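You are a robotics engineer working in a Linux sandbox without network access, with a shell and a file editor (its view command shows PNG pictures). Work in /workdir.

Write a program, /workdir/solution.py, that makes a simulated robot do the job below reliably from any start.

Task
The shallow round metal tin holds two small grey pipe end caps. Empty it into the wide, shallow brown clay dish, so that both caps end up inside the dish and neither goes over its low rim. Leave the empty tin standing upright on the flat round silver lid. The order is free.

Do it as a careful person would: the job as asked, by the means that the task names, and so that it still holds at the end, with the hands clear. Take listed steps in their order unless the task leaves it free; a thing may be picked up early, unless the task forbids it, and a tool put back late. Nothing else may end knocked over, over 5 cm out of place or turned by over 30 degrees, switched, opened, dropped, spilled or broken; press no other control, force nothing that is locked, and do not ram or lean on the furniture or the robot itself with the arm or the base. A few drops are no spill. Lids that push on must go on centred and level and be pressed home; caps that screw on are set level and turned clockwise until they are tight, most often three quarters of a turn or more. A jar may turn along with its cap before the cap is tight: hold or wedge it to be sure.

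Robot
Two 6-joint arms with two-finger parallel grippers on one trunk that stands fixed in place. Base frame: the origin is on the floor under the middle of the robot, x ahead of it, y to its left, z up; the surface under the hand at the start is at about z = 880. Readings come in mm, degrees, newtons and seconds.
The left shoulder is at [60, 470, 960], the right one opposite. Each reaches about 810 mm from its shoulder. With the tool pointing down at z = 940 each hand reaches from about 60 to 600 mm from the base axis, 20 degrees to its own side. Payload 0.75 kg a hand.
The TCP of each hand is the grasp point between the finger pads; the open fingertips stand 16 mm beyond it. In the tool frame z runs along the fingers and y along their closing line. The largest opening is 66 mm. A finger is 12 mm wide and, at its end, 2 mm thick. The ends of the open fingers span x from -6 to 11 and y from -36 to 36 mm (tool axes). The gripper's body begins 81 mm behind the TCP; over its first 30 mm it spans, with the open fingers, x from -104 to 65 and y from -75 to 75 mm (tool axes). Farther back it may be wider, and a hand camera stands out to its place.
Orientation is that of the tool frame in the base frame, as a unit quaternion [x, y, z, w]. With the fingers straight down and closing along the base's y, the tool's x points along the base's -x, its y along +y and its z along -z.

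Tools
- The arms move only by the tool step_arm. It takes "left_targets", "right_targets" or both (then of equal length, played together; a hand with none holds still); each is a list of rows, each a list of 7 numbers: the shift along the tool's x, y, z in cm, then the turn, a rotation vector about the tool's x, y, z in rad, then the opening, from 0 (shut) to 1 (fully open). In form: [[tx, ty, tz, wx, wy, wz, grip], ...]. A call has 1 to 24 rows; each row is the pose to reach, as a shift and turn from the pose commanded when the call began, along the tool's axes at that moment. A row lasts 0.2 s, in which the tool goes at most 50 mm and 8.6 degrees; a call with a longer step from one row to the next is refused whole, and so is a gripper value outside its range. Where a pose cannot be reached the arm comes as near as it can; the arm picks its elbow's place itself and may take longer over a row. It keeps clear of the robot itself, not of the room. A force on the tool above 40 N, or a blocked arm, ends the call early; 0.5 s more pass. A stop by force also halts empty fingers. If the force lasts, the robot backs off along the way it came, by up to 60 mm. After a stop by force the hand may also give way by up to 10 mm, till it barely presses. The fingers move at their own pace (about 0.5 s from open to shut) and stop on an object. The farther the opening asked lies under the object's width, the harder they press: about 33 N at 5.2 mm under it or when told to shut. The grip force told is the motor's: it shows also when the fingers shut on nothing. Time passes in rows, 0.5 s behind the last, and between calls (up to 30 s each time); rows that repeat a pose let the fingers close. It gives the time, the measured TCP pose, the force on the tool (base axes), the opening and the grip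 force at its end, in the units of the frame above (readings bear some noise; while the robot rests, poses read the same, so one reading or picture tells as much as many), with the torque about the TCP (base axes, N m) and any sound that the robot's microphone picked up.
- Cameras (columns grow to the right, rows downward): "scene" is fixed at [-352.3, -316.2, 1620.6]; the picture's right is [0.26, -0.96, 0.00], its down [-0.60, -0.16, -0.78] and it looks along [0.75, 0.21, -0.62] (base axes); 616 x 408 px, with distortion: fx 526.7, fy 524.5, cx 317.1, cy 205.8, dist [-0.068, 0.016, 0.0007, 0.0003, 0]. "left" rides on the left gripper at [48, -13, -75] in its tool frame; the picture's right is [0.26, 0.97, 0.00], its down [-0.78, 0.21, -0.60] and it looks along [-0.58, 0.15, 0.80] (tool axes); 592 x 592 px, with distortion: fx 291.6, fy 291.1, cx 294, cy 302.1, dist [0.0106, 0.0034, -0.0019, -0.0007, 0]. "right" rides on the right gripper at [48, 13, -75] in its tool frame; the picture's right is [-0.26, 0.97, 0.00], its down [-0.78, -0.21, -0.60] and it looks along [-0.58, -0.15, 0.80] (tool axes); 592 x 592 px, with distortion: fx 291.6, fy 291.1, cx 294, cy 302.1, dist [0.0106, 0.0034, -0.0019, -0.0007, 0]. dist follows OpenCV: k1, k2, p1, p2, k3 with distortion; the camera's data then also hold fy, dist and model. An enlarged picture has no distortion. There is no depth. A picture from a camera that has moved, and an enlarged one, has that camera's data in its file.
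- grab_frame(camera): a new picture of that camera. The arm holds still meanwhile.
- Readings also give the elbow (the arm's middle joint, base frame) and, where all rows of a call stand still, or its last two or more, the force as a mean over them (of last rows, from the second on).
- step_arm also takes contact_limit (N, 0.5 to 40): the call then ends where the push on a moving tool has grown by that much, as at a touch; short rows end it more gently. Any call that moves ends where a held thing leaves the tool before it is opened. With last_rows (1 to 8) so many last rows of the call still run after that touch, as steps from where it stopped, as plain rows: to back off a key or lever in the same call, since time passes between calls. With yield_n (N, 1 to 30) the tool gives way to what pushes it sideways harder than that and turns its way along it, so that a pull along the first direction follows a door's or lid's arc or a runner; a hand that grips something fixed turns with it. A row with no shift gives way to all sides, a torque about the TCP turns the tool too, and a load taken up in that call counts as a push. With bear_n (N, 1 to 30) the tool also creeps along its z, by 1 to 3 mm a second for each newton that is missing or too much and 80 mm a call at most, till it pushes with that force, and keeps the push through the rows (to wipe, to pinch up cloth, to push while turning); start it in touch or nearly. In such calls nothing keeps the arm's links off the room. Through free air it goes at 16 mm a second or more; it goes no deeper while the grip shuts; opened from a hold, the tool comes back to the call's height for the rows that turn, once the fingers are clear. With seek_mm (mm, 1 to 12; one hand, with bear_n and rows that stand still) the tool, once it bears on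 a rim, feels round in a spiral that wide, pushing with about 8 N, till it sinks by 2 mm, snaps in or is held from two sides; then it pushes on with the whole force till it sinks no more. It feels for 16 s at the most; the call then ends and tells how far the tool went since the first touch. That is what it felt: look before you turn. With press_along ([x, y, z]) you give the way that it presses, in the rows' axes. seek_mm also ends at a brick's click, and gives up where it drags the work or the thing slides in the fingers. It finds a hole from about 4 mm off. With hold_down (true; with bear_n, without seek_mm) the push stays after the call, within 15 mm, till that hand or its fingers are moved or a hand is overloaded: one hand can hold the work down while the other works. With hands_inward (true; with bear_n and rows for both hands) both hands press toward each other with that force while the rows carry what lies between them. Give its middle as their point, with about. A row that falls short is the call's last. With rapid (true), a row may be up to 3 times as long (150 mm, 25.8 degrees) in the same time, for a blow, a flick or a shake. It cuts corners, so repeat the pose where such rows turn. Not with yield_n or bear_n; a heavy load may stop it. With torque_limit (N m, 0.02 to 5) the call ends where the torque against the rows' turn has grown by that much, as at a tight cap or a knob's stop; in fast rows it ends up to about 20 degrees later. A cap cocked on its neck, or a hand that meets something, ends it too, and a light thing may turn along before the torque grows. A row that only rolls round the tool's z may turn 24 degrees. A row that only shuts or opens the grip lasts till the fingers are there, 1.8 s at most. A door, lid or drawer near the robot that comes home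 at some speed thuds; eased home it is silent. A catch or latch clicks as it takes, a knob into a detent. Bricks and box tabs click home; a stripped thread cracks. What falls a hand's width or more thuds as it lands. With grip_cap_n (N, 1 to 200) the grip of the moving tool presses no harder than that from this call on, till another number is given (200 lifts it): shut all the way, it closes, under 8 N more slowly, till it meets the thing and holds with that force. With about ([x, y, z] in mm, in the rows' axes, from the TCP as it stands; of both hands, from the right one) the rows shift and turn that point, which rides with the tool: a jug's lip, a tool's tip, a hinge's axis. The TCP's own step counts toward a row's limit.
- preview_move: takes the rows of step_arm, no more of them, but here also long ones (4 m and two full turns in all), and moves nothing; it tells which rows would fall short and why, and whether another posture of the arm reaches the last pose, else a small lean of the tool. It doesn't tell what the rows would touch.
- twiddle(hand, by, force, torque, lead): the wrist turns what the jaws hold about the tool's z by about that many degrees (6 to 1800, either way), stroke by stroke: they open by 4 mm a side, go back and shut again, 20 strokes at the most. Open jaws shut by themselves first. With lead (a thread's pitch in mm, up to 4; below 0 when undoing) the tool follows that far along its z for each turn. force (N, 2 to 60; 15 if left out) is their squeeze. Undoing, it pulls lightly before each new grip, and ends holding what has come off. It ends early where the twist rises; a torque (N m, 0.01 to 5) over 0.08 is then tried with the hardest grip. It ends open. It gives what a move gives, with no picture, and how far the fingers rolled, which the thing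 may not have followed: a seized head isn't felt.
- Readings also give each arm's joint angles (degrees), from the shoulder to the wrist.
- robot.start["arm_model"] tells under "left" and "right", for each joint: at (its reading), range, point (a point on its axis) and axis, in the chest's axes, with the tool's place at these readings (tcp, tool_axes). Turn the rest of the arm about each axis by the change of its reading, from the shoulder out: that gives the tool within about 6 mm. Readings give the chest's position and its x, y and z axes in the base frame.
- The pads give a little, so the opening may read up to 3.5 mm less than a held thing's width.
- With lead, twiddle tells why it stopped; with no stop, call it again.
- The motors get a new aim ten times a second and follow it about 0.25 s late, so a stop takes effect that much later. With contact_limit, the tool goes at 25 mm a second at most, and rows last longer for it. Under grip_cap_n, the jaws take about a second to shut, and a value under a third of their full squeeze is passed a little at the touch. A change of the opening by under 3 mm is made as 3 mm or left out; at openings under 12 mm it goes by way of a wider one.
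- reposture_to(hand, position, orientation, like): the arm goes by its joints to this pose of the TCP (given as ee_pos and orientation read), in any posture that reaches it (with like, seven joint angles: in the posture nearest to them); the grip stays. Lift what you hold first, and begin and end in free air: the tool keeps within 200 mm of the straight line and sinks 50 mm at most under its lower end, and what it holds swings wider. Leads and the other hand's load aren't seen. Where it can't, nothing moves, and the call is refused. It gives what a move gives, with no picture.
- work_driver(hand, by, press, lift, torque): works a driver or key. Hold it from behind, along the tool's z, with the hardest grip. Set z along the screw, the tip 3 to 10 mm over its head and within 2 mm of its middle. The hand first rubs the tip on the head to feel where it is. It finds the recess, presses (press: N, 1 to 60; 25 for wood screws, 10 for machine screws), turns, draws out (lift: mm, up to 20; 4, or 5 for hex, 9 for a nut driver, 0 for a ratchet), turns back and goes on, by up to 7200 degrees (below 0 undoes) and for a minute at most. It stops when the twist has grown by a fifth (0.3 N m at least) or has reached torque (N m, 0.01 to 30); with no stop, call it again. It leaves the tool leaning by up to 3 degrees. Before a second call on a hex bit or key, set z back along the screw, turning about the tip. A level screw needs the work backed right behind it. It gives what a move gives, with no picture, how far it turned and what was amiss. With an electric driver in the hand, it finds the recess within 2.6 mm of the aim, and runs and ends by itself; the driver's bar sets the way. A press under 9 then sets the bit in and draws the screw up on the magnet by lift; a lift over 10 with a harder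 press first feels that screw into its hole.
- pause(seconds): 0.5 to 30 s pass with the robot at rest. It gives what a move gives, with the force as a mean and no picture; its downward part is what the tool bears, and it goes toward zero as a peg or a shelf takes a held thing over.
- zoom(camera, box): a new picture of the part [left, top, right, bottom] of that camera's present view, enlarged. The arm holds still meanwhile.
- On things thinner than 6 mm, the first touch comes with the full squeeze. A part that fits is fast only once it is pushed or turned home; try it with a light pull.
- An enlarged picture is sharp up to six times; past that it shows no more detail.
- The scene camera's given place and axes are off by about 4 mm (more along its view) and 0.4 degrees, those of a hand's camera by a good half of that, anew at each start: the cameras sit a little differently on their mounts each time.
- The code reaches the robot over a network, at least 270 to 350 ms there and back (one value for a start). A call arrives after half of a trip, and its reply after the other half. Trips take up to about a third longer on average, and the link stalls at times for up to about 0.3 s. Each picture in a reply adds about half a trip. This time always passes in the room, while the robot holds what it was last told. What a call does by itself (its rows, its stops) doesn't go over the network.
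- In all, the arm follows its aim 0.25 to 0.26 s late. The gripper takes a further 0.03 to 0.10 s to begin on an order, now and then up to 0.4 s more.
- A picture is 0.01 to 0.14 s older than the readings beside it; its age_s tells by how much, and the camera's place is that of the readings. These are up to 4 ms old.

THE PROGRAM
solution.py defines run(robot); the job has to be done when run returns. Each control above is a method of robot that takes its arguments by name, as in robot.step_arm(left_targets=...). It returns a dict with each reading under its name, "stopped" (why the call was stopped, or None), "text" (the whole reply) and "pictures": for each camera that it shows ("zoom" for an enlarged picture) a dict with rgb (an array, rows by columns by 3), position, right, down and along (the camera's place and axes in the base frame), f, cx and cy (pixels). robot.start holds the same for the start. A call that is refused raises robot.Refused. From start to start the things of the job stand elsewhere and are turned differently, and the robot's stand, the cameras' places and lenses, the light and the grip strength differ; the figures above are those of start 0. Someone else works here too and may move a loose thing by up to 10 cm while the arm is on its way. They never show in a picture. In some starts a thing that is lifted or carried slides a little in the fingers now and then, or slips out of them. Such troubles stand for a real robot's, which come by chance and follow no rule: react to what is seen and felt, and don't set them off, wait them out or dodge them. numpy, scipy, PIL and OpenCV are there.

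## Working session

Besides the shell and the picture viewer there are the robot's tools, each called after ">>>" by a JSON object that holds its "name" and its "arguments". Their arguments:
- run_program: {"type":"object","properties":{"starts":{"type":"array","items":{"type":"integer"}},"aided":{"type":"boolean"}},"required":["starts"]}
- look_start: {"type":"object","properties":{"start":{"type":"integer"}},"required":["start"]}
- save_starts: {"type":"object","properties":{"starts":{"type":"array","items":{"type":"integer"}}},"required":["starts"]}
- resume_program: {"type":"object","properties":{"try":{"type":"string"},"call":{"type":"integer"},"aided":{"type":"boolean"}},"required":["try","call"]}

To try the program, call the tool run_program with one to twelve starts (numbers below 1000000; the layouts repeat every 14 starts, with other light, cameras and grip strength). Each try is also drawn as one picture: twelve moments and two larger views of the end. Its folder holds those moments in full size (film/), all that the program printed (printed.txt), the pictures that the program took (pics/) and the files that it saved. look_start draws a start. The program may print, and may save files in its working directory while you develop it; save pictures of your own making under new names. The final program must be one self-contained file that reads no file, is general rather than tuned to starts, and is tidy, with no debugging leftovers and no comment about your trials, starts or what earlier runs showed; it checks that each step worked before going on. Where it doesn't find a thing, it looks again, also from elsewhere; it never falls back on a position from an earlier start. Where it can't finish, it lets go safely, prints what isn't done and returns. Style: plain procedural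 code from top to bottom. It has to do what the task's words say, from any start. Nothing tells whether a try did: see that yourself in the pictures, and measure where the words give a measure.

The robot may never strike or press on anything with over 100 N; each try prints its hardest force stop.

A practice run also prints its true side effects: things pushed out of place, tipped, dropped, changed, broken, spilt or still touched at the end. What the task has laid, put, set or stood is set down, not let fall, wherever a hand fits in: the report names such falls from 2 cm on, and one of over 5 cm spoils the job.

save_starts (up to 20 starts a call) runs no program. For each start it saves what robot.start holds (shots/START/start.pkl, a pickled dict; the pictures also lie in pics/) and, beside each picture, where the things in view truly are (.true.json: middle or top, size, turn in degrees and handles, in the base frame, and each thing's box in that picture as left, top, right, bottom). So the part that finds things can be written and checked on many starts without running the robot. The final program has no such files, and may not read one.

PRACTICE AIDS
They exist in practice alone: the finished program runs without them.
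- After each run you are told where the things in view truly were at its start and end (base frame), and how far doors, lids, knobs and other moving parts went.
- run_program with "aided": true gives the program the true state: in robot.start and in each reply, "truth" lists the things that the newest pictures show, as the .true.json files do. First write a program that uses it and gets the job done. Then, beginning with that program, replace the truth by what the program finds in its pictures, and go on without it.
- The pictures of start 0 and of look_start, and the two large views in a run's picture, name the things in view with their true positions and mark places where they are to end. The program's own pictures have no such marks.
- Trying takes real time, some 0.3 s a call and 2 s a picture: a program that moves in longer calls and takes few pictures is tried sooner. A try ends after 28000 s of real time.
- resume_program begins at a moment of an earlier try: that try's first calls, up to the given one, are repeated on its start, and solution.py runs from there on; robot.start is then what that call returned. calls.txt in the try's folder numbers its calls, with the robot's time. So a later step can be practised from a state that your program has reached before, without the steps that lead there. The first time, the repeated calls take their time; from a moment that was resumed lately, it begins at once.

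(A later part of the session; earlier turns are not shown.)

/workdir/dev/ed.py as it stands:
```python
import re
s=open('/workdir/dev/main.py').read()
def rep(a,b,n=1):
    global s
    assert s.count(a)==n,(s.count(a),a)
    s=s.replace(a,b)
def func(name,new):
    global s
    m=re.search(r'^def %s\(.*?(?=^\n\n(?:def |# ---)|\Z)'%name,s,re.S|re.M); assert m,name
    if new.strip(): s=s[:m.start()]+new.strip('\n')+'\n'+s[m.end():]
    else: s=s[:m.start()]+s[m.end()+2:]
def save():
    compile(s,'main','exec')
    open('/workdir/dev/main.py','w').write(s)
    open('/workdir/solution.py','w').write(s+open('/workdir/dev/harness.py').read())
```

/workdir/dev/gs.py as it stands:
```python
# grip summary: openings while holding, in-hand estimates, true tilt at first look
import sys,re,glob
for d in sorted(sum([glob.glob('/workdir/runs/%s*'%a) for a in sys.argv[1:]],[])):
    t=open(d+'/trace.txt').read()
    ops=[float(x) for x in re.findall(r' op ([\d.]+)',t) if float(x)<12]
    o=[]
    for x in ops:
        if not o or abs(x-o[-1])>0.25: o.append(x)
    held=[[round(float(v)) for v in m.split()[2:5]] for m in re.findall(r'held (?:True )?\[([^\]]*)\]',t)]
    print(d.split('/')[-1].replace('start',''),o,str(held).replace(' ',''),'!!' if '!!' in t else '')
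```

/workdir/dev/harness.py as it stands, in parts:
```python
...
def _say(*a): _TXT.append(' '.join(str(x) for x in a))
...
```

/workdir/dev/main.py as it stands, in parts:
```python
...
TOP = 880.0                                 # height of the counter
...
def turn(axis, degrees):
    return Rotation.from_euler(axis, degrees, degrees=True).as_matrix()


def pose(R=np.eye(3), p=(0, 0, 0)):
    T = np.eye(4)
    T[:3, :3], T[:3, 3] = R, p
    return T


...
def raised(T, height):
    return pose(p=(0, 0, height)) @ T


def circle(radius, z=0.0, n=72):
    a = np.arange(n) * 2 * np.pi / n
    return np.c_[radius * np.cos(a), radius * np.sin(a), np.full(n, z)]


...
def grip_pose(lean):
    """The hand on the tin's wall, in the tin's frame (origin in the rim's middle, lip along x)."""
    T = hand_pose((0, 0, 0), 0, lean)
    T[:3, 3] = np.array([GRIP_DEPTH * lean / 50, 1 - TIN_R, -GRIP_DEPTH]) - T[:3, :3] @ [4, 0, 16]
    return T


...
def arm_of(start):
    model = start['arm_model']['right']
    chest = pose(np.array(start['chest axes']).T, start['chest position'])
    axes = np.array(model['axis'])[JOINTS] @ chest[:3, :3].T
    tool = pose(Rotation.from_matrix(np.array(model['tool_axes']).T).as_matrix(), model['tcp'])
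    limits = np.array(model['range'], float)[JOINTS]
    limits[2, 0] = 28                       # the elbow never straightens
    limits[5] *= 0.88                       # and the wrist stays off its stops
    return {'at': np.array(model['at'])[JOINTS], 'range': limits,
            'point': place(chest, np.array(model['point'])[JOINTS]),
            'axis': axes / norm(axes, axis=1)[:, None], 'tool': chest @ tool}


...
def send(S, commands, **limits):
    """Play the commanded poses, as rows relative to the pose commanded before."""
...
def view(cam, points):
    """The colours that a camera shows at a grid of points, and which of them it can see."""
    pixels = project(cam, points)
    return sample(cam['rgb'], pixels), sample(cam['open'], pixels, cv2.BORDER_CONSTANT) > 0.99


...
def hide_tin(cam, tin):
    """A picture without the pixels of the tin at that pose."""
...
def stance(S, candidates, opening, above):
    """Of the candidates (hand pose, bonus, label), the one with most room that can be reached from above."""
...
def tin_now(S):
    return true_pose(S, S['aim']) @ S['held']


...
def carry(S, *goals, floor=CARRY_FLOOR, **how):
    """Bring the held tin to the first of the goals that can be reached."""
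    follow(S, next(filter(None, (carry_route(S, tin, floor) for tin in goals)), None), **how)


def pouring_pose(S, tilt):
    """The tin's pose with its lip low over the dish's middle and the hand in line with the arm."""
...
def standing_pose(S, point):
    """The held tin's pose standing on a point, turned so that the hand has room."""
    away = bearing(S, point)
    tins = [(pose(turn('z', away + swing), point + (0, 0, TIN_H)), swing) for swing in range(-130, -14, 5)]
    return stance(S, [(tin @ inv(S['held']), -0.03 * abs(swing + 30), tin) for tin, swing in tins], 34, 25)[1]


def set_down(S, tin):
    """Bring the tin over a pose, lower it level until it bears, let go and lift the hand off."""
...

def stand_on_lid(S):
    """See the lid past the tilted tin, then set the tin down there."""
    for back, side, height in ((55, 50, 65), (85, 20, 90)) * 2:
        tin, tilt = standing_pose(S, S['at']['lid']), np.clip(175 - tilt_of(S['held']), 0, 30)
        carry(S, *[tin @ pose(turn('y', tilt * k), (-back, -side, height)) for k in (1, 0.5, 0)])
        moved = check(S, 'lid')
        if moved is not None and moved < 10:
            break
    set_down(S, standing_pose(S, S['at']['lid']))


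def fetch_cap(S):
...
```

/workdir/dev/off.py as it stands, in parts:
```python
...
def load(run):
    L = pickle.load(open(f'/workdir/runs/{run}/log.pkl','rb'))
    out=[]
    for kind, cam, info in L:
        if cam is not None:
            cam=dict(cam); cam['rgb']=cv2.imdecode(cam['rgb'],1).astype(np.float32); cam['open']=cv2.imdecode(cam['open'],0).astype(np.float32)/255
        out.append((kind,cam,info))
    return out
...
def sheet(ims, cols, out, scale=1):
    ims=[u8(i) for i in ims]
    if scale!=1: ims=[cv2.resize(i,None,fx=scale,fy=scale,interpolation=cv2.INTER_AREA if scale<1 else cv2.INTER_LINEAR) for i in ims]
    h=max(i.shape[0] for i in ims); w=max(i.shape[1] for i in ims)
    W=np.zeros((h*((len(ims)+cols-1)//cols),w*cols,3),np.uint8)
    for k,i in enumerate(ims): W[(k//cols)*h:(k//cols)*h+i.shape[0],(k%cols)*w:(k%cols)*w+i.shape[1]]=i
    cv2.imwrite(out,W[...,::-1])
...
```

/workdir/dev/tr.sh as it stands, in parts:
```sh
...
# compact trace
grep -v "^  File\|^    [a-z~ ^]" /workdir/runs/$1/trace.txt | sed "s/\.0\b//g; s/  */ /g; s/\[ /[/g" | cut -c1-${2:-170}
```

```bash
cd /workdir; python dev/gs.py 018; for s in 59 62; do grep -B7 -A7 -m1 SETBACK runs/018_start$s/trace.txt | sed "s/('cap', //g; s/('tin', /T/g; s/[(),']//g; s/  */ /g" | cut -c1-150; echo; done; grep -h "find lid" runs/018_*/trace.txt | cut -c1-100; tail -1 runs/018_start65/trace.txt | cut -c1-80
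```

```text
018_58 [3.1, 2.6] [[2,0,1],[3,1,1],[2,1,-2],[1,2,-4],[1,3,-4]] 
018_59 [3.1, 2.6, 2.2] [[2,0,2],[-2,4,-11],[-1,2,-8],[0,1,-7]] 
018_62 [2.8] [[2,-1,4],[3,0,2],[5,-1,1],[1,2,-1]] 
018_63 [2.7, 2.4, 2.0] [[1,2,2],[4,0,-1],[1,0,-6],[1,1,-8],[-1,2,-8]] 
018_65 [4.3, 3.8] [[1,0,-1],[1,1,1],[4,-2,-3],[0,2,-9],[0,1,-8],[0,0,-8]] 
 move c35 t78 [ 534.5 -247. 955.9] err [-2.2 -1.7 -6.3 -2.7 -0.4 -0.3] op 2.2 Fz -4.5 q [24. 27. 71. 2. 70. -1.]
 move c36 t79 [ 537.1 -246.1 971.8] err [ 0.5 -0.8 -3.4 -0.1 0.4 -0.2] op 2.2 Fz -9.2 q [24. 27. 69. 2. 72. -0.]
 look #12 True [[467.0 -335.0 895.0] 90 [460.0 -307.0 895.0] 90 T[563.0 -290.0 961.0] 33]
 rim [0.4 0.67] mid [ 559.3 -285.3 959.5] tilt 31.9 [T[564.0 -289.0 962.0] 33]
 held [ 1.7 0. -1.4 1.6 -8.3 0.1]
== stand_on_lid call 38 t 79.2
 stance 19 lean 20
 SETBACK in stand_on_lid a place is out of reach
== recover call 38 t 79.2
 move c39 t85 [ 539.3 -244.7 976. ] err [ 1.1 -0.7 -1.1 -0.3 -0.1 -0.3] op 2.2 Fz -7.6 q [24. 27. 69. 2. 72. -0.]
 stance 19 lean 20
== set_down call 39 t 84.9
 move c41 t93 [ 483.8 -104.2 966.2] err [ 2.4 -2. 3.7 0. -0.7 -0.1] op 2.2 Fz 5.5 q [ 43. 30. 68. -9. 65. -154.]
 move c42 t95 [ 482.8 -102.5 936.1] err [ 1.4 -0.3 -1.4 -0.2 -0.1 -0. ] op 2.2 Fz 5.7 q [ 43. 31. 71. -9. 61. -153.]
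 look #16 True [[467.0 -335.0 895.0] 90 [460.0 -307.0 895.0] 90 T[476.0 -67.0 924.0] 2]

 move c30 t70 [ 452.1 -305.2 950.4] err [-0.5 -0.1 -4.8 -0.7 0.3 -0.2] op 2.8 Fz -2.9 q [25. 15. 90. -3. 76. 1.]
 move c31 t71 [ 452.5 -304.3 965.3] err [-0.1 0.9 -4.1 -0.1 0.6 0.1] op 2.8 Fz -8.9 q [25. 15. 88. -2. 79. 1.]
 look #12 True [[384.0 -402.0 895.0] 90 [358.0 -370.0 895.0] 90 T[462.0 -337.0 957.0] 27]
 rim [0.41 0.7] mid [ 471.1 -343.7 959.4] tilt 29.2 [T[463.0 -336.0 958.0] 27]
 held [ 0.8 -1.7 4.6 -0.9 1.4 0. ]
== stand_on_lid call 33 t 71.2
 stance 28 lean 29
 SETBACK in stand_on_lid a place is out of reach
== recover call 33 t 71.2
 move c34 t77 [ 453.3 -305.1 969.6] err [ 0.4 0.2 0.8 -0.1 -0.1 0.2] op 2.8 Fz -4.6 q [25. 15. 88. -2. 79. 1.]
 stance 28 lean 29
== set_down call 34 t 76.8
 move c36 t85 [ 403.4 -159.1 954.6] err [-0.2 2. 0.7 0.2 -0.4 -0. ] op 2.8 Fz 5.3 q [ 47. 7. 107. -15. 40. -153.]
 move c37 t86 [ 403.7 -161.4 929.5] err [ 0.1 -0.3 0.6 -0.2 -0.1 0.1] op 2.8 Fz 6.7 q [ 47. 9. 110. -16. 36. -151.]
 look #16 True [[384.0 -402.0 895.0] 90 [358.0 -370.0 895.0] 90 T[375.0 -114.0 922.0] 3]

   find lid 2 [546.2 -59.  884. ] 0.76 next 0.29 moved 215 [('lid', [543.0, -66.0, 882.0], 0)]
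   find lid 1 [546.8 -57.9 884. ] 1.30 next 0.11 moved 1 [('lid', [543.0, -66.0, 882.0], 0)]
   find lid 2 [545.1 -58.8 884. ] 1.91 next 0.17 moved 2 [('lid', [543.0, -66.0, 882.0], 0)]
   find lid 1 [539.3  54.9 884. ] 0.18 next 0.11 NONE [('lid', [543.0, -66.0, 882.0], 0)]
   find lid 1 [545.4 -70.5 884. ] 0.28 next 0.10 NONE [('lid', [543.0, -66.0, 882.0], 0)]
   find lid 2 [470.8 -60.9 884. ] 0.79 next 0.21 moved 199 [('lid', [475.0, -66.0, 882.0], 0)]
   find lid 1 [470.3 -58.4 884. ] 2.15 next 0.12 moved 3 [('lid', [475.0, -66.0, 882.0], 0)]
   find lid 1 [461.5 -62.2 884. ] 0.13 next 0.09 NONE [('lid', [475.0, -66.0, 882.0], 0)]
   find lid 1 [469.1 -70.4 884. ] 0.18 next 0.07 NONE [('lid', [475.0, -66.0, 882.0], 0)]
   find lid 2 [ 386.5 -122.7  884. ] 1.15 next 0.22 moved 161 [('lid', [375.0, -116.0, 882.0], 0)]
   find lid 1 [ 385.3 -121.9  884. ] 2.41 next 0.21 moved 1 [('lid', [375.0, -116.0, 882.0], 0)]
   find lid 1 [366.3  -2.8 884. ] 0.15 next 0.13 NONE [('lid', [375.0, -116.0, 882.0], 0)]
   find lid 1 [ 379.7 -132.4  884. ] 0.17 next 0.14 NONE [('lid', [375.0, -116.0, 882.0], 0)]
   find lid 2 [447.7 -46.2 884. ] 0.65 next 0.23 moved 215 [('lid', [448.0, -40.0, 882.0], 0)]
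   find lid 1 [468.2  66.8 884. ] 0.13 next 0.11 NONE [('lid', [448.0, -40.0, 882.0], 0)]
   find lid 2 [448.5 -47.5 884. ] 0.94 next 0.23 moved 2 [('lid', [448.0, -40.0, 882.0], 0)]
   find lid 1 [ 358.5 -175.5  884. ] 0.22 next 0.19 NONE [('lid', [448.0, -40.0, 882.0], 0)]
   find lid 1 [491.5 -41.2 884. ] 0.19 next 0.14 NONE [('lid', [448.0, -40.0, 882.0], 0)]
   find lid 2 [495.9 -38.2 884. ] 1.03 next 0.62 moved 223 [('lid', [494.0, -37.0, 882.0], 0)]
   find lid 1 [495.  -39.5 884. ] 2.13 next 0.10 moved 2 [('lid', [494.0, -37.0, 882.0], 0)]
   find lid 2 [ 439.7 -112.5  884. ] 0.12 next 0.12 NONE [('lid', [494.0, -37.0, 882.0], 0)]
   find lid 1 [ 418.  -158.5  884. ] 0.16 next 0.12 NONE [('lid', [494.0, -37.0, 882.0], 0)]
   find lid 2 [494.6 -39.2 884. ] 1.92 next 0.20 moved 1 [('lid', [494.0, -37.0, 882.0], 0)]
   find lid 1 [595.6  54.7 884. ] 0.12 next 0.11 NONE [('lid', [494.0, -37.0, 882.0], 0)]
   find lid 1 [ 364.6 -169.2  884. ] 0.13 next 0.12 NONE [('lid', [494.0, -37.0, 882.0], 0)]
/workdir/runs/018_start65 cpu 50 errors [-0.1  0.5 -0.5  0.4  1.3 -1.4  1.6 -5.2
```

```bash
cd /workdir; cat dev/v1.py; grep -A16 "== stand_on_lid" runs/018_start65/trace.txt | grep -E "look|move|stance" | cut -c1-90;  grep -A6 "== stand_on_lid" runs/018_start63/trace.txt runs/018_start58/trace.txt -h | grep -E "look" | cut -c1-30
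```

```text
import sys
exec(open('/workdir/dev/off.py').read())
L=load(sys.argv[1]); ids=[int(a) for a in sys.argv[3:]]
def im(i):
    c=L[i][1]; ys,xs=np.nonzero(c['open']>0.5)
    if L[i][0]=='look': return c['rgb']
    a=c['rgb'][ys.min():ys.max(),xs.min():xs.max()]; k=592/max(a.shape[:2]); return cv2.resize(a,None,fx=k,fy=k,interpolation=cv2.INTER_AREA)
sheet([im(i) for i in ids], min(len(ids),4 if len(ids)!=6 else 3), '/tmp/v.png', float(sys.argv[2]))
   stance 20 lean 25
  move c38 t90 [ 469.4 -148.6  969.1] err [-0.4  1.2  0.1 -0.2 -0.3 -0. ] op 3.8 Fz 2.1 q 
  look #15 True [('cap', [488.0, -331.0, 893.0], 180), ('cap', [479.0, -351.0, 895.0], 90)
   stance 20 lean 19
  move c45 t101 [ 431.  -134.8 1002.8] err [-0.4 -2.4  0.6  0.   0.1 -0. ] op 3.8 Fz -7.5 
  look #19 True [('cap', [488.0, -331.0, 893.0], 180), ('cap', [479.0, -351.0, 895.0], 90)
   find lid 2 [494.6 -39.2 884. ] 1.92 next 0.20 moved 1 [('lid', [494.0, -37.0, 882.0], 0
   stance 20 lean 20
  move c49 t108 [505.6 -85.6 959.5] err [ 1.  -0.9 -1.4 -0.2  0.1 -0.2] op 3.8 Fz -4.4 q [
  look #15 True [('cap', [411.
  look #15 True [('cap', [515.
```

```bash
cd /workdir && cat > dev/v4.py <<'E'
import sys
exec(open('/workdir/dev/off.py').read())
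ims=[]
for a in sys.argv[2:]:
    run,i=a.split(':'); L=load(run); c=L[int(i)][1]
    if L[int(i)][0]=='look': ims.append(c['rgb'])
    else:
        ys,xs=np.nonzero(c['open']>0.5); a=c['rgb'][ys.min():ys.max(),xs.min():xs.max()]; k=592/max(a.shape[:2]); ims.append(cv2.resize(a,None,fx=k,fy=k,interpolation=cv2.INTER_AREA))
sheet(ims,min(4,len(ims)),'/tmp/v.png',float(sys.argv[1]))
E
python dev/v4.py 0.5 018_start65:15 018_start65:19 018_start63:15 018_start58:15 018_start65:16 018_start65:20 018_start63:16 018_start58:16
```

```text
(no output)
```

View /tmp/v.png

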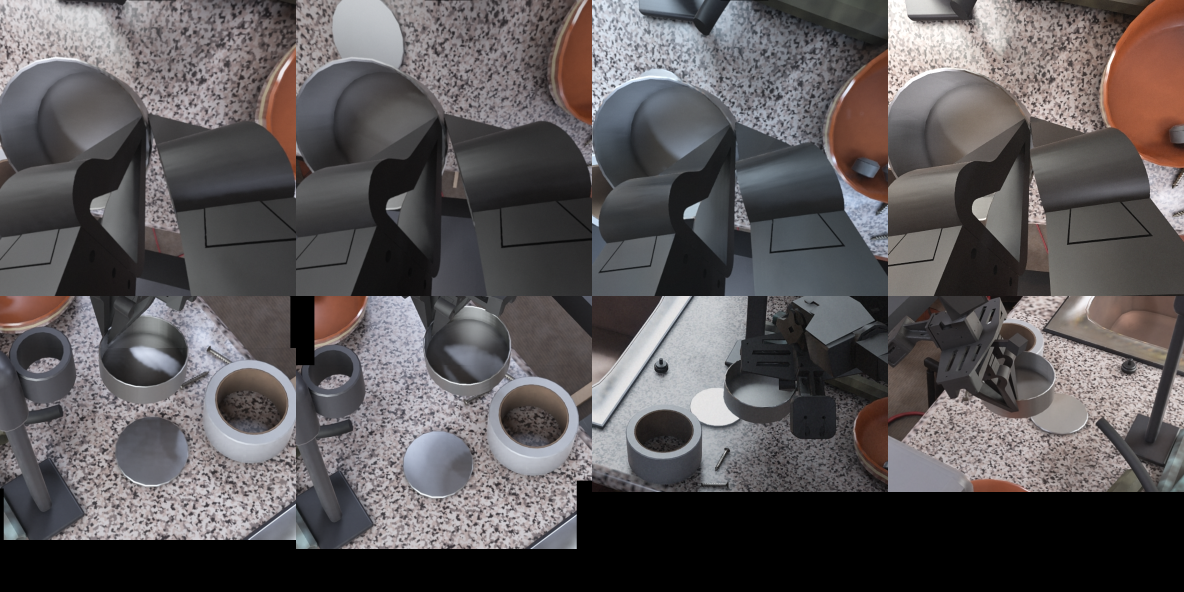

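```bash
cd /workdir && cat > dev/p4.py <<'E'
exec(open('/workdir/dev/off.py').read())
L=load('018_start65'); cam=L[15][1]; held=L[15][2]['held']
eye_=inv(cam['tool'])@cam['T']
free=hide_tin(cam,cam['tool']@inv(grip_pose(24)))
print('back side: h65 (t0,t10,t20,t30) | h85')
for back in (40,55,70,85,100):
  for side in (50,20,-10):
    o=[]
    for h in (65,85):
      for t in (0,10,20,30):
        tin=pose(turn('y',t),(-back,-side,h+30)); c=dict(free,T=tin@grip_pose(24)@eye_)
        o.append('%3d'%(100*view(c,circle(40)[None])[1].mean()))
      o.append('|')
    print(back,side,' '.join(o))
E
python dev/p4.py
```

```text
back side: h65 (t0,t10,t20,t30) | h85
40 50   0  23  44  34 |   0  13  41  58 |
40 20   9  34  50  45 |   2  34  50  51 |
40 -10  41  51  61  44 |  40  51  62  50 |
55 50   5  40  50  25 |   0  36  54  30 |
55 20  31  48  56  34 |  29  45  61  44 |
55 -10  48  59  48  43 |  48  59  59  50 |
70 50  34  52  29  26 |  26  48  52  31 |
70 20  44  58  41  36 |  40  56  47  45 |
70 -10  58  61  47  50 |  56  69  51  50 |
85 50  48  63  29  33 |  41  61  37  37 |
85 20  54  48  41  37 |  51  66  47  43 |
85 -10  66  50  51  37 |  65  59  56  38 |
100 50  58  38  38  22 |  54  54  45  27 |
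100 20  66  47  43  26 |  61  52  50  31 |
100 -10  65  56  40  23 |  75  65  44  25 |
```

```bash
cd /workdir && python - <<'E'
exec(open('/workdir/dev/ed.py').read())
rep("limits[5] *= 0.88  ","limits[5] *= 0.95  ")
rep("for swing in range(-130, -14, 5)]\n    return stance(S, [(tin @ inv(S['held']), -0.03 * abs(swing + 30), tin)","for swing in range(-130, -29, 5)]\n    return stance(S, [(tin @ inv(S['held']), -0.03 * abs(swing + 40), tin)")
func('stand_on_lid','''
def stand_on_lid(S):
    """See the lid past the tin, then set the tin down there."""
    for offset in ((-75, -20, 70), (-95, 0, 85)) * 2:
        tin = standing_pose(S, S['at']['lid'])
        carry(S, *[tin @ pose(turn('y', tilt), offset) for tilt in (10, 0, -10)])
        moved = check(S, 'lid')
        if moved is not None and moved < 10:
            break
    set_down(S, standing_pose(S, S['at']['lid']))
''')
save()
E
cat > dev/x2.py <<'E'

# induced troubles, chosen by the start's number
import os
_n = int(os.getcwd().rsplit('start', 1)[1]); _done = []
def _drop(S):
    _say('** DROP', tin_now(S)[:3, 3]); S['robot'].step_arm(right_targets=[[0, 0, 0, 0, 0, 0, 0.25]] * 2); send(S, [S['command']] * 6)
_check, _tip, _sol, _pp, _grip, _ts = check, tip, stand_on_lid, pouring_pose, grip_tin, take_stock
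def check(S, name):
    _done.append(name)
    if EV == 'ready' and _done.count('dish') == 2 and name == 'dish': _drop(S)
    if EV == 'vantage' and _done.count('lid') == 1 and name == 'lid': _drop(S)
    if EV == 'moved' and name == 'dish' and _done.count('dish') == 1: pass
    return _check(S, name)
def tip(S, first, last, degrees):
    if EV == 'spill' and 'spilt' not in _done and last == 85:
        S['at']['dish'] = S['at']['dish'] + (-50, 125, 0); _done.append('spilt')
        carry(S, pouring_pose(S, first))
    _tip(S, first, last, degrees)
    if EV == 'spill' and first > 100 and 'back' not in _done:
        S['at']['dish'] = S['at']['dish'] - (-50, 125, 0); _done.append('back')
def stand_on_lid(S):
    if EV == 'after' and 'after' not in _done: _done.append('after'); _drop(S)
    if EV == 'midway' and 'mid' not in _done:
        _done.append('mid'); t = standing_pose(S, np.r_[S['at']['dish'][:2] + (-15, 85), TOP]); carry(S, raised(t, 47)); _drop(S)
    if EV == 'moved' and 'lidm' not in _done: _done.append('lidm'); S['at']['lid'] = S['at']['lid'] + (-30, -90, 0)
    _sol(S)
def grip_tin(S):
    if EV == 'moved' and 'tinm' not in _done:
        _done.append('tinm'); S['at']['tin'] = S['at']['tin'] + (-80, 55, 0); _grip(S); S['at']['dish'] = S['at']['dish'] + (-85, 45, 0)
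    else: _grip(S)
EV = EVENTS[_n]
E
(cat dev/main.py dev/harness.py; echo "EVENTS={46:'ready',47:'vantage',49:'spill',50:'after',51:'midway',52:'moved'}"; cat dev/x2.py) > solution.py
```

```text
(no output)
```

>>> {"name": "run_program", "arguments": {"starts": [46,47,49,50,51,52], "aided": true}}

```text
start 46: the program ran to its end; ended at 374 s after 180 calls; force stops 0; side effects: none; picture: runs/019_start46/film.png
truly, at the start (base frame, mm): pipe end cap middle [460.0, -150.0, 893.0], turned -90.0 degrees; clay dish middle [460.0, -310.0, 898.0], turned -90.0 degrees; pipe end cap middle [460.0, -190.0, 893.0], turned -90.0 degrees; pad tin middle [460.0, -170.0, 895.0], turned -90.0 degrees; tin lid middle [447.0, -48.0, 882.0], turned -166.0 degrees; forty millimetre deck screw middle [318.0, -361.0, 883.0], turned -60.0 degrees; forty millimetre deck screw middle [366.0, -343.0, 883.0], turned -20.0 degrees; tap spout middle [632.0, 569.0, 976.0], turned to -40.0 degrees (shut -60.0, open 60.0); motor oil can middle [455.0, -515.0, 1047.0], turned -94.0 degrees; forty millimetre deck screw middle [312.0, -85.0, 883.0], turned -72.0 degrees; forty millimetre deck screw middle [355.0, -80.0, 883.0], turned -5.0 degrees; tap lever middle [726.0, 472.0, 998.0], turned to -0.0 degrees (shut 0.0, open 30.0); rusty nipple middle [559.0, -204.0, 894.0], turned -102.0 degrees; duct tape middle [336.0, -7.0, 905.0], turned -90.0 degrees; pole clamp middle [553.0, -55.0, 1059.0], turned -90.0 degrees; coffee maker stop button middle [671.0, -230.0, 1112.0], slid to -0.0 (shut 0.0, open 4.0)
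truly, at the end (base frame, mm): pipe end cap middle [541.0, -158.0, 891.0], turned -153.0 degrees; clay dish middle [470.0, -298.0, 898.0], turned -94.0 degrees; pipe end cap middle [425.0, -326.0, 896.0], turned 2.0 degrees; pad tin middle [447.0, -45.0, 899.0], turned -160.0 degrees; forty millimetre deck screw middle [312.0, -85.0, 883.0], turned -72.0 degrees; forty millimetre deck screw middle [355.0, -80.0, 883.0], turned -5.0 degrees; forty millimetre deck screw middle [366.0, -343.0, 883.0], turned -20.0 degrees; forty millimetre deck screw middle [318.0, -361.0, 883.0], turned -60.0 degrees; duct tape middle [336.0, -7.0, 905.0], turned -90.0 degrees; tap spout middle [632.0, 569.0, 976.0], turned to -40.0 degrees (shut -60.0, open 60.0); pole clamp middle [553.0, -55.0, 1059.0], turned -90.0 degrees; rusty nipple middle [561.0, -202.0, 894.0], turned -101.0 degrees; tap lever middle [726.0, 472.0, 998.0], turned to -0.0 degrees (shut 0.0, open 30.0); motor oil can middle [455.0, -515.0, 1047.0], turned -94.0 degrees; corroded flat bar middle [621.0, -190.0, 912.0], turned -102.0 degrees; old pipe middle [614.0, -188.0, 892.0], turned -89.0 degrees
truly, parts that move: tap spout turns from -60 (shut) to 60 (open) degrees: -40 at the start, -40 to -40 on the way, -40 at the end; tap lever turns from 0 (shut) to 30 (open) degrees: -0 at the start, -0 to -0 on the way, -0 at the end; coffee maker stop button slides from 0 (shut) to 4 (open) mm: -0 at the start, -0 to -0 on the way, -0 at the end; brew button slides from 0 (shut) to 4 (open) mm: -0 at the start, -0 to -0 on the way, -0 at the end; coffee pad drawer slides from 0 (shut) to 95 (open) mm: 0 at the start, 0 to 0 on the way, 0 at the end
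Setback: the tin is not in the fingers
Setback: the tin has turned in the fingers
Setback: the arm stopped in row 11 (right hand): the held thing left the tool; the commanded pose is now the measured one
Setback: the cap could not be gripped
Setback: the cap is not where it seemed to be
Setback: the cap could not be gripped
Setback: the cap could not be gripped
Not done: 1 of the caps are not in the dish.

start 47: the program ran to its end; ended at 175 s after 90 calls; force stops 0; side effects: none; picture: runs/019_start47/film.png
truly, at the start (base frame, mm): pipe end cap middle [460.0, -200.0, 893.0], turned -90.0 degrees; clay dish middle [460.0, -360.0, 898.0], turned -90.0 degrees; pipe end cap middle [460.0, -240.0, 893.0], turned -90.0 degrees; pad tin middle [460.0, -220.0, 895.0], turned -90.0 degrees; tin lid middle [439.0, -61.0, 882.0], turned 180.0 degrees; motor oil can middle [455.0, -565.0, 1047.0], turned -94.0 degrees; forty millimetre deck screw middle [318.0, -411.0, 883.0], turned -60.0 degrees; forty millimetre deck screw middle [366.0, -393.0, 883.0], turned -20.0 degrees; tap spout middle [632.0, 519.0, 976.0], turned to -40.0 degrees (shut -60.0, open 60.0); tap lever middle [726.0, 422.0, 998.0], turned to -0.0 degrees (shut 0.0, open 30.0); sprinkler base middle [640.0, -443.0, 931.0], turned -90.0 degrees; black hose middle [638.0, -396.0, 913.0]; rusty nipple middle [559.0, -254.0, 894.0], turned -102.0 degrees; coffee maker stop button middle [671.0, -280.0, 1112.0], slid to -0.0 (shut 0.0, open 4.0); forty millimetre deck screw middle [312.0, -135.0, 883.0], turned -72.0 degrees; forty millimetre deck screw middle [355.0, -130.0, 883.0], turned -5.0 degrees
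truly, at the end (base frame, mm): pipe end cap middle [427.0, -400.0, 895.0], turned 28.0 degrees; clay dish middle [460.0, -360.0, 898.0], turned -90.0 degrees; pipe end cap middle [411.0, -372.0, 893.0], turned -77.0 degrees; pad tin middle [439.0, -59.0, 899.0], turned 50.0 degrees; forty millimetre deck screw middle [312.0, -135.0, 883.0], turned -72.0 degrees; forty millimetre deck screw middle [355.0, -134.0, 883.0], turned -5.0 degrees; forty millimetre deck screw middle [366.0, -393.0, 883.0], turned -20.0 degrees; forty millimetre deck screw middle [318.0, -411.0, 883.0], turned -60.0 degrees; tap spout middle [632.0, 519.0, 976.0], turned to -40.0 degrees (shut -60.0, open 60.0); duct tape middle [336.0, -56.0, 905.0], turned -90.0 degrees; pole clamp middle [553.0, -105.0, 1059.0], turned -90.0 degrees; rusty nipple middle [559.0, -254.0, 894.0], turned -102.0 degrees; tap lever middle [726.0, 422.0, 998.0], turned to -0.0 degrees (shut 0.0, open 30.0); motor oil can middle [455.0, -565.0, 1047.0], turned -94.0 degrees; corroded flat bar middle [621.0, -240.0, 912.0], turned -102.0 degrees; old pipe middle [614.0, -238.0, 892.0], turned -89.0 degrees
truly, parts that move: tap spout turns from -60 (shut) to 60 (open) degrees: -40 at the start, -40 to -40 on the way, -40 at the end; tap lever turns from 0 (shut) to 30 (open) degrees: -0 at the start, -0 to -0 on the way, -0 at the end; coffee maker stop button slides from 0 (shut) to 4 (open) mm: -0 at the start, -0 to -0 on the way, -0 at the end; brew button slides from 0 (shut) to 4 (open) mm: -0 at the start, -0 to -0 on the way, -0 at the end
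Setback: the tin is not in the fingers

start 49: the program ran to its end; ended at 365 s after 172 calls; force stops 0; side effects: none; picture: runs/019_start49/film.png
truly, at the start (base frame, mm): pipe end cap middle [460.0, -150.0, 893.0], turned -90.0 degrees; clay dish middle [460.0, -310.0, 898.0], turned -90.0 degrees; pipe end cap middle [460.0, -190.0, 893.0], turned -90.0 degrees; pad tin middle [460.0, -170.0, 895.0], turned -90.0 degrees; tin lid middle [448.0, -40.0, 882.0], turned -91.0 degrees; duct tape middle [336.0, -7.0, 905.0], turned -90.0 degrees; forty millimetre deck screw middle [312.0, -85.0, 883.0], turned -72.0 degrees; forty millimetre deck screw middle [355.0, -80.0, 883.0], turned -5.0 degrees; pole clamp middle [553.0, -55.0, 1059.0], turned -90.0 degrees; drip emitter middle [496.0, 69.0, 890.0], turned -90.0 degrees; forty millimetre deck screw middle [318.0, -361.0, 883.0], turned -60.0 degrees; forty millimetre deck screw middle [366.0, -343.0, 883.0], turned -20.0 degrees; motor oil can middle [455.0, -515.0, 1047.0], turned -94.0 degrees; coffee maker stop button middle [671.0, -230.0, 1112.0], slid to -0.0 (shut 0.0, open 4.0); brew button middle [673.0, -190.0, 1112.0], slid to -0.0 (shut 0.0, open 4.0); rusty nipple middle [559.0, -204.0, 894.0], turned -102.0 degrees
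truly, at the end (base frame, mm): pipe end cap middle [396.0, -256.0, 891.0], turned 108.0 degrees; clay dish middle [460.0, -310.0, 898.0], turned -90.0 degrees; pipe end cap middle [379.0, -311.0, 891.0], turned -100.0 degrees; pad tin middle [447.0, -40.0, 899.0], turned -30.0 degrees; tin lid middle [448.0, -40.0, 882.0], turned -91.0 degrees; forty millimetre deck screw middle [312.0, -85.0, 883.0], turned -72.0 degrees; forty millimetre deck screw middle [355.0, -80.0, 883.0], turned -5.0 degrees; forty millimetre deck screw middle [366.0, -343.0, 883.0], turned -20.0 degrees; forty millimetre deck screw middle [318.0, -361.0, 883.0], turned -60.0 degrees; duct tape middle [336.0, -7.0, 905.0], turned -90.0 degrees; pole clamp middle [553.0, -55.0, 1059.0], turned -90.0 degrees; rusty nipple middle [559.0, -204.0, 894.0], turned -102.0 degrees; motor oil can middle [455.0, -515.0, 1047.0], turned -94.0 degrees; corroded flat bar middle [621.0, -190.0, 912.0], turned -102.0 degrees; old pipe middle [614.0, -188.0, 892.0], turned -89.0 degrees; coffee maker stop button middle [671.0, -230.0, 1112.0], slid to -0.0 (shut 0.0, open 4.0)
truly, parts that move: coffee maker stop button slides from 0 (shut) to 4 (open) mm: -0 at the start, -0 to -0 on the way, -0 at the end; brew button slides from 0 (shut) to 4 (open) mm: -0 at the start, -0 to -0 on the way, -0 at the end; tap spout turns from -60 (shut) to 60 (open) degrees: -40 at the start, -40 to -40 on the way, -40 at the end; coffee pad drawer slides from 0 (shut) to 95 (open) mm: 0 at the start, 0 to 0 on the way, 0 at the end
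Setback: the cap could not be gripped
Setback: the cap could not be gripped
Setback: the cap could not be gripped
Setback: the cap could not be gripped
Setback: the cap could not be gripped
Setback: the cap could not be gripped
Not done: 2 of the caps are not in the dish.

start 50: the program ran to its end; ended at 262 s after 111 calls; force stops 0; side effects: none; picture: runs/019_start50/film.png
truly, at the start (base frame, mm): pipe end cap middle [460.0, -150.0, 893.0], turned -90.0 degrees; clay dish middle [460.0, -310.0, 898.0], turned -90.0 degrees; pipe end cap middle [460.0, -190.0, 893.0], turned -90.0 degrees; pad tin middle [460.0, -170.0, 895.0], turned -90.0 degrees; tin lid middle [441.0, -9.0, 882.0], turned -179.0 degrees; duct tape middle [336.0, -7.0, 905.0], turned -90.0 degrees; forty millimetre deck screw middle [366.0, -343.0, 883.0], turned -20.0 degrees; forty millimetre deck screw middle [318.0, -361.0, 883.0], turned -60.0 degrees; motor oil can middle [455.0, -515.0, 1047.0], turned -94.0 degrees; forty millimetre deck screw middle [312.0, -85.0, 883.0], turned -72.0 degrees; forty millimetre deck screw middle [355.0, -80.0, 883.0], turned -5.0 degrees; pole clamp middle [553.0, -55.0, 1059.0], turned -90.0 degrees; drip emitter middle [496.0, 69.0, 890.0], turned -90.0 degrees; rusty nipple middle [559.0, -204.0, 894.0], turned -102.0 degrees; coffee maker stop button middle [671.0, -230.0, 1112.0], slid to -0.0 (shut 0.0, open 4.0); brew button middle [673.0, -190.0, 1112.0], slid to -0.0 (shut 0.0, open 4.0)
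truly, at the end (base frame, mm): pipe end cap middle [422.0, -342.0, 896.0], turned -2.0 degrees; clay dish middle [460.0, -310.0, 898.0], turned -90.0 degrees; pipe end cap middle [411.0, -322.0, 895.0], turned 120.0 degrees; pad tin middle [441.0, -7.0, 899.0], turned -153.0 degrees; tin lid middle [441.0, -9.0, 882.0], turned -179.0 degrees; forty millimetre deck screw middle [312.0, -85.0, 883.0], turned -72.0 degrees; forty millimetre deck screw middle [355.0, -80.0, 883.0], turned -5.0 degrees; forty millimetre deck screw middle [366.0, -343.0, 883.0], turned -20.0 degrees; forty millimetre deck screw middle [318.0, -361.0, 883.0], turned -60.0 degrees; duct tape middle [336.0, -7.0, 905.0], turned -90.0 degrees; pole clamp middle [553.0, -55.0, 1059.0], turned -90.0 degrees; rusty nipple middle [559.0, -204.0, 894.0], turned -102.0 degrees; motor oil can middle [455.0, -515.0, 1047.0], turned -94.0 degrees; corroded flat bar middle [621.0, -190.0, 912.0], turned -102.0 degrees; old pipe middle [614.0, -188.0, 892.0], turned -89.0 degrees; corroded pipe middle [641.0, -195.0, 891.0], turned -89.0 degrees
truly, parts that move: coffee maker stop button slides from 0 (shut) to 4 (open) mm: -0 at the start, -0 to -0 on the way, -0 at the end; brew button slides from 0 (shut) to 4 (open) mm: -0 at the start, -0 to -0 on the way, -0 at the end; tap spout turns from -60 (shut) to 60 (open) degrees: -40 at the start, -40 to -40 on the way, -40 at the end; coffee pad drawer slides from 0 (shut) to 95 (open) mm: 0 at the start, 0 to 0 on the way, 0 at the end
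Setback: the tin is not in the fingers
Setback: a place is out of reach

start 51: the program ran to its end; ended at 234 s after 114 calls; force stops 0; side effects: none; picture: runs/019_start51/film.png
truly, at the start (base frame, mm): pipe end cap middle [482.0, -142.0, 893.0], turned -79.0 degrees; clay dish middle [510.0, -310.0, 898.0], turned -90.0 degrees; pipe end cap middle [490.0, -182.0, 893.0], turned -79.0 degrees; pad tin middle [486.0, -162.0, 895.0], turned -79.0 degrees; tin lid middle [494.0, -37.0, 882.0], turned 172.0 degrees; duct tape middle [386.0, -7.0, 905.0], turned -90.0 degrees; forty millimetre deck screw middle [368.0, -361.0, 883.0], turned -60.0 degrees; forty millimetre deck screw middle [416.0, -343.0, 883.0], turned -20.0 degrees; forty millimetre deck screw middle [362.0, -85.0, 883.0], turned -72.0 degrees; forty millimetre deck screw middle [405.0, -80.0, 883.0], turned -5.0 degrees; motor oil can middle [505.0, -515.0, 1047.0], turned -94.0 degrees; drip emitter middle [546.0, 69.0, 890.0], turned -90.0 degrees; pole clamp middle [603.0, -55.0, 1059.0], turned -90.0 degrees; rusty nipple middle [609.0, -204.0, 894.0], turned -102.0 degrees; corroded flat bar middle [671.0, -190.0, 912.0], turned -102.0 degrees; old pipe middle [664.0, -188.0, 892.0], turned -89.0 degrees
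truly, at the end (base frame, mm): pipe end cap middle [469.0, -333.0, 893.0], turned -88.0 degrees; clay dish middle [510.0, -311.0, 898.0], turned -90.0 degrees; pipe end cap middle [485.0, -316.0, 893.0], turned 104.0 degrees; pad tin middle [491.0, -43.0, 899.0], turned -13.0 degrees; tin lid middle [493.0, -38.0, 882.0], turned 173.0 degrees; forty millimetre deck screw middle [362.0, -85.0, 883.0], turned -72.0 degrees; forty millimetre deck screw middle [368.0, -361.0, 883.0], turned -60.0 degrees; forty millimetre deck screw middle [405.0, -80.0, 883.0], turned -5.0 degrees; forty millimetre deck screw middle [416.0, -343.0, 883.0], turned -20.0 degrees; duct tape middle [386.0, -7.0, 905.0], turned -90.0 degrees; pole clamp middle [603.0, -55.0, 1059.0], turned -90.0 degrees; rusty nipple middle [609.0, -204.0, 894.0], turned -102.0 degrees; motor oil can middle [505.0, -515.0, 1047.0], turned -94.0 degrees; corroded flat bar middle [671.0, -190.0, 912.0], turned -102.0 degrees; old pipe middle [664.0, -188.0, 892.0], turned -89.0 degrees; drip emitter middle [546.0, 69.0, 890.0], turned -90.0 degrees
truly, parts that move: coffee pad drawer slides from 0 (shut) to 95 (open) mm: 0 at the start, 0 to 0 on the way, 0 at the end
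Setback: the tin is not in the fingers
Setback: a place is out of reach

start 52: the program ran to its end; ended at 126 s after 61 calls; force stops 0; side effects: none; picture: runs/019_start52/film.png
truly, at the start (base frame, mm): pipe end cap middle [460.0, -150.0, 893.0], turned -90.0 degrees; clay dish middle [460.0, -310.0, 898.0], turned -90.0 degrees; pipe end cap middle [460.0, -190.0, 893.0], turned -90.0 degrees; pad tin middle [460.0, -170.0, 895.0], turned -90.0 degrees; tin lid middle [452.0, -45.0, 882.0], turned -179.0 degrees; forty millimetre deck screw middle [318.0, -361.0, 883.0], turned -60.0 degrees; forty millimetre deck screw middle [366.0, -343.0, 883.0], turned -20.0 degrees; tap spout middle [632.0, 569.0, 976.0], turned to -40.0 degrees (shut -60.0, open 60.0); forty millimetre deck screw middle [312.0, -85.0, 883.0], turned -72.0 degrees; motor oil can middle [455.0, -515.0, 1047.0], turned -94.0 degrees; forty millimetre deck screw middle [355.0, -80.0, 883.0], turned -5.0 degrees; rusty nipple middle [559.0, -204.0, 894.0], turned -102.0 degrees; duct tape middle [336.0, -7.0, 905.0], turned -90.0 degrees; pole clamp middle [553.0, -55.0, 1059.0], turned -90.0 degrees; tap lever middle [726.0, 472.0, 998.0], turned to -0.0 degrees (shut 0.0, open 30.0); coffee maker stop button middle [671.0, -230.0, 1112.0], slid to -0.0 (shut 0.0, open 4.0)
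truly, at the end (base frame, mm): pipe end cap middle [425.0, -345.0, 895.0], turned -46.0 degrees; clay dish middle [460.0, -310.0, 898.0], turned -90.0 degrees; pipe end cap middle [415.0, -324.0, 895.0], turned -65.0 degrees; pad tin middle [453.0, -44.0, 899.0], turned -31.0 degrees; forty millimetre deck screw middle [312.0, -85.0, 883.0], turned -72.0 degrees; forty millimetre deck screw middle [355.0, -80.0, 883.0], turned -5.0 degrees; forty millimetre deck screw middle [366.0, -343.0, 883.0], turned -20.0 degrees; forty millimetre deck screw middle [318.0, -361.0, 883.0], turned -60.0 degrees; duct tape middle [336.0, -7.0, 905.0], turned -90.0 degrees; tap spout middle [632.0, 569.0, 976.0], turned to -40.0 degrees (shut -60.0, open 60.0); pole clamp middle [553.0, -55.0, 1059.0], turned -90.0 degrees; rusty nipple middle [559.0, -204.0, 894.0], turned -102.0 degrees; tap lever middle [726.0, 472.0, 998.0], turned to -0.0 degrees (shut 0.0, open 30.0); motor oil can middle [455.0, -515.0, 1047.0], turned -94.0 degrees; corroded flat bar middle [621.0, -190.0, 912.0], turned -102.0 degrees; old pipe middle [614.0, -188.0, 892.0], turned -89.0 degrees
truly, parts that move: tap spout turns from -60 (shut) to 60 (open) degrees: -40 at the start, -40 to -40 on the way, -40 at the end; tap lever turns from 0 (shut) to 30 (open) degrees: -0 at the start, -0 to -0 on the way, -0 at the end; coffee maker stop button slides from 0 (shut) to 4 (open) mm: -0 at the start, -0 to -0 on the way, -0 at the end; brew button slides from 0 (shut) to 4 (open) mm: -0 at the start, -0 to -0 on the way, -0 at the end
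```

```bash
cd /workdir; cat > dev/tq.sh <<'E'
#!/bin/bash
# tq.sh RUN fromPattern nLines [width]: compact trace from first match on
grep -A$3 -m1 -- "$2" /workdir/runs/$1/trace.txt | sed "s/('cap', //g; s/('tin', /T/g; s/[(),']//g; s/  */ /g; s/\[ /[/g; s/ err \[\([^ ]* [^ ]* [^ ]*\) [^]]*\]/ e[\1]/; s/\([0-9][0-9][0-9]\)\.[0-9]\?/\1/g; s/\. / /g; s/\.\]/]/g; s/ q \[.*//; s/ call [0-9]* t/ t/" | cut -c1-${4:-110}
E
chmod +x dev/tq.sh; dev/tq.sh 019_start46 DROP 112 | grep -v -E "find lid|== seek|== take_stock|stance .* lean 37"
```

```text
** DROP [516 -285 973]
 look #10 True [[524 -167 891] 90 [516 -285 932] 90 T[516 -287 932] 0]
 SETBACK in pour the tin is not in the fingers
== recover t 49.0
 move c28 t54 [500 -247 987] e[-0.8 -0.2 -2.3] op 33.5 Fz -8.4
 move c29 t60 [472 -305 1040] e[-0.1 1 5.8] op 65.7 Fz 2.8
 look #13 True [[524 -167 891] 90 [516 -285 932] 90 T[516 -287 932] 0]
 rim [0.83 0.34] mid [524 -284 903] tilt 2.6 [T[516 -287 932] 0]
 find_fallen_tin True
 move c32 t66 [420 -303 1035] e[0.2 -0.3 1.2] op 65.7 Fz -4.8
 look #16 True [[524 -167 891] 90 [516 -285 932] 90 T[516 -287 932] 0]
 find dish 1 [469 -307 917 ] 1.54 next 0.34 moved 2 [dish [460 -310 898] 0]
 caps_in_dish 0
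 take_stock 2 False np.False_
== grip_tin t 66.5
 stance -39 lean 28
 move c35 t71 [495 -316 984] e[0.4 1.4 0.9] op 49.6 Fz -3.5
 look #19 True [[524 -167 891] 90 [516 -285 932] 90 T[516 -287 932] 0]
 find tin 1 [523 -284 918] 1.65 next 0.25 moved 1 [T[516 -287 932] 0]
 move c37 t74 [492 -317 940] e[-1.1 0.5 0.3] op 18.0 Fz 6.1
 look #20 True [[524 -167 891] 90 [516 -285 932] 90 T[516 -287 932] 0]
 find tin 1 [524 -283 918] 1.16 next 0.32 moved 1 [T[516 -287 932] 0]
 move c39 t78 [496 -318 913] e[1.8 -1.3 0.1] op 18.0 Fz 5.5
 move c40 t79 [496 -318 912] e[1.7 -1.4 -0.4] op 18.0 Fz 4.8
 move c41 t80 [495 -319 912] e[1.1 -1.7 -0.9] op 18.0 Fz 0.7
 move c42 t81 [494 -318 912] e[0.2 -1 -1] op 18.0 Fz -4.5
 move c44 t85 [495 -314 955] e[0.8 3.2 2.5] op 1.9 Fz -8.7
== pour t 85.1
 look #21 True [[524 -167 891] 90 [492 -286 932] 101 T[523 -288 941] 19]
 rim [0.31 0.49] mid [530 -287 941] tilt 18.3 [T[523 -288 942] 19]
 held [5.2 0.3 -7.7 0.7 -18.7 0.1]
 find dish 2 [471 -301 917] 0.38 next 0.29 moved 7 [dish [470 -298 898] 0]
 move c47 t90 [492 -319 969] e[-1.3 0.6 -2.4] op 1.9 Fz -8.2
 move c48 t94 [500 -237 977] e[0.3 -2.7 -3.9] op 1.6 Fz 0.6
 look #23 True [[524 -167 891] 90 [501 -299 941] 79 T[517 -274 952] 23]
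 rim [0.36 0.25] mid [523 -270 955 ] tilt 22.6 [T[517 -274 952] 23]
 held [3.2 -3.3 -5.8 -1.3 -20.1 -0.2]
 find dish 2 [475 -295 917 ] 0.47 next 0.19 moved 7 [dish [470 -298 898] 0]
 SETBACK in pour the tin has turned in the fingers
== recover t 94.5
 move c51 t99 [500 -232 976] e[-0.8 -0.3 -0.5] op 1.6 Fz 0.7
 stance -24 lean 8
== set_down t 98.8
 !! call 52 step_arm stopped in row 11 right hand: the held thing left the tool; the commanded pose is now the
 SETBACK in set_down the arm stopped in row 11 right hand: the held thing left the tool; the commanded pose is
 move c54 t106 [444 -153 988] e[-0 -0.8 -1.3] op 34.1 Fz -7.9
 move c55 t110 [439 -168 1043 ] e[-2.1 0.6 8.2] op 66.0 Fz 3.7
 look #27 True [[541 -158 891] 90 [460 -142 895] 90 T[476 -168 895] 0]
 rim [0.85 0.7] mid [483 -165 894] tilt 1.0 [T[476 -168 895] 0]
 find_fallen_tin True
 move c58 t116 [428 -291 1037] e[0.1 0.6 2.8] op 66.0 Fz 1.4
 look #30 True [[541 -158 891] 90 [460 -142 895] 90 T[476 -168 895] 0]
 find dish 1 [477 -295 917 ] 1.57 next 0.21 moved 2 [dish [470 -298 898] 0]
 caps_in_dish 0
 take_stock 2 False False
== grip_tin t 116
 stance -100 lean 28
 move c61 t122 [439 -156 980] e[0 -0.3 5.7] op 50.2 Fz 3.7
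 look #33 True [[541 -158 891] 90 [460 -142 895] 90 T[476 -168 895] 0]
 find tin 1 [484 -166 909] 1.72 next 0.29 moved 1 [T[476 -168 895] 0]
 move c63 t125 [442 -154 943] e[2 1.5 12.1] op 18.3 Fz 5.8
 move c64 t126 [441 -156 925] e[0.3 -0.5 -5.9] op 18.3 Fz 4.0
 move c65 t128 [439 -157 930] e[-1.2 -0.6 -1.6] op 18.3 Fz -6.7
 look #34 True [[541 -158 891] 90 [460 -142 895] 90 T[476 -168 895] 0]
 find tin 1 [484 -166 909] 1.77 next 0.25 moved 0 [T[476 -168 895] 0]
 move c67 t131 [440 -155 905] e[-0.4 1.3 1] op 18.3 Fz 2.9
 move c68 t132 [440 -155 905] e[-0.3 1.3 1] op 18.3 Fz -0.4
 move c70 t136 [441 -157 938] e[0.7 -0.5 -6.3] op 3.7 Fz -7.1
== pour t 136
 look #35 True [[541 -158 891] 90 [455 -150 928] 85 T[475 -172 931] 5]
 rim [0.28 0.55] mid [482 -170 931 ] tilt 3.9 [T[475 -172 931] 5]
 held [4.6 -2.4 2.4 3.8 -0.4 0 ]
 find dish 2 [477 -292 917 ] 0.24 next 0.10 NONE [dish [470 -298 898] 0]
 find dish 1 [480 -293 917 ] 0.05 next 0.02 NONE [dish [470 -298 898] 0]
 move c74 t142 [440 -156 946 ] e[0.1 -0.6 -6.9] op 3.4 Fz -6.6
 move c75 t145 [513 -230 965] e[-0.8 0.7 -7] op 3.4 Fz 4.1
 look #38 False [[541 -158 891] 90 [529 -244 959] 102 T[522 -273 953] 23]
 rim [0.27 0.15] mid [530 -269 954] tilt 23.9 [T[522 -273 953] 23]
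 rim [0.29] mid [530 -271 953] tilt 26.2 [T[522 -273 953] 23]
 held [6.1 -1.4 3.7 3.3 1.4 -0 ]
 find dish 2 [477 -292 917 ] 0.66 next 0.15 moved 3 [dish [470 -298 898] 0]
 move c78 t152 [478 -240 970] e[-2.3 2.8 3.7] op 3.1 Fz -3.6
 move c79 t156 [449 -256 973] e[-1.5 0.6 10.7] op 3.1 Fz 7.9
 move c81 t161 [512 -228 958] e[-1.9 -2.2 -0.6] op 3.1 Fz -5.4
 move c82 t163 [513 -228 978] e[-0.4 -1.5 3.4] op 3.1 Fz -6.7
 look #40 True [[541 -158 891] 90 [425 -326 896] 130 T[523 -270 965] 23]
 rim [0.25 0.2] mid [531 -268 964] tilt 25.2 [T[523 -270 965] 23]
 rim [0.39] mid [543 -260 949] tilt 43.6 [T[523 -270 965] 23]
 held [3.6 -0.7 -14.3 -5.8 15 0.8]
== stand_on_lid t 162
 stance 16 lean 43
 move c86 t174 [395 -128 993] e[-1 2.1 5.3] op 2.8 Fz 0.5
 look #43 True [[541 -158 891] 90 [425 -326 896] 130 T[380 -85.0 993] 18]
 rim [0.23 0.65] mid [387 -84.2 991] tilt 18.1 [T[380 -85.0 993] 18]
 held [2.7 -3.3 3 5 -8 0.4]
 stance 16 lean 21
== set_down t 173
 move c89 t179 [461 -90.1 956] e[-0.4 -0.7 -4.1] op 2.8 Fz -3.8
```

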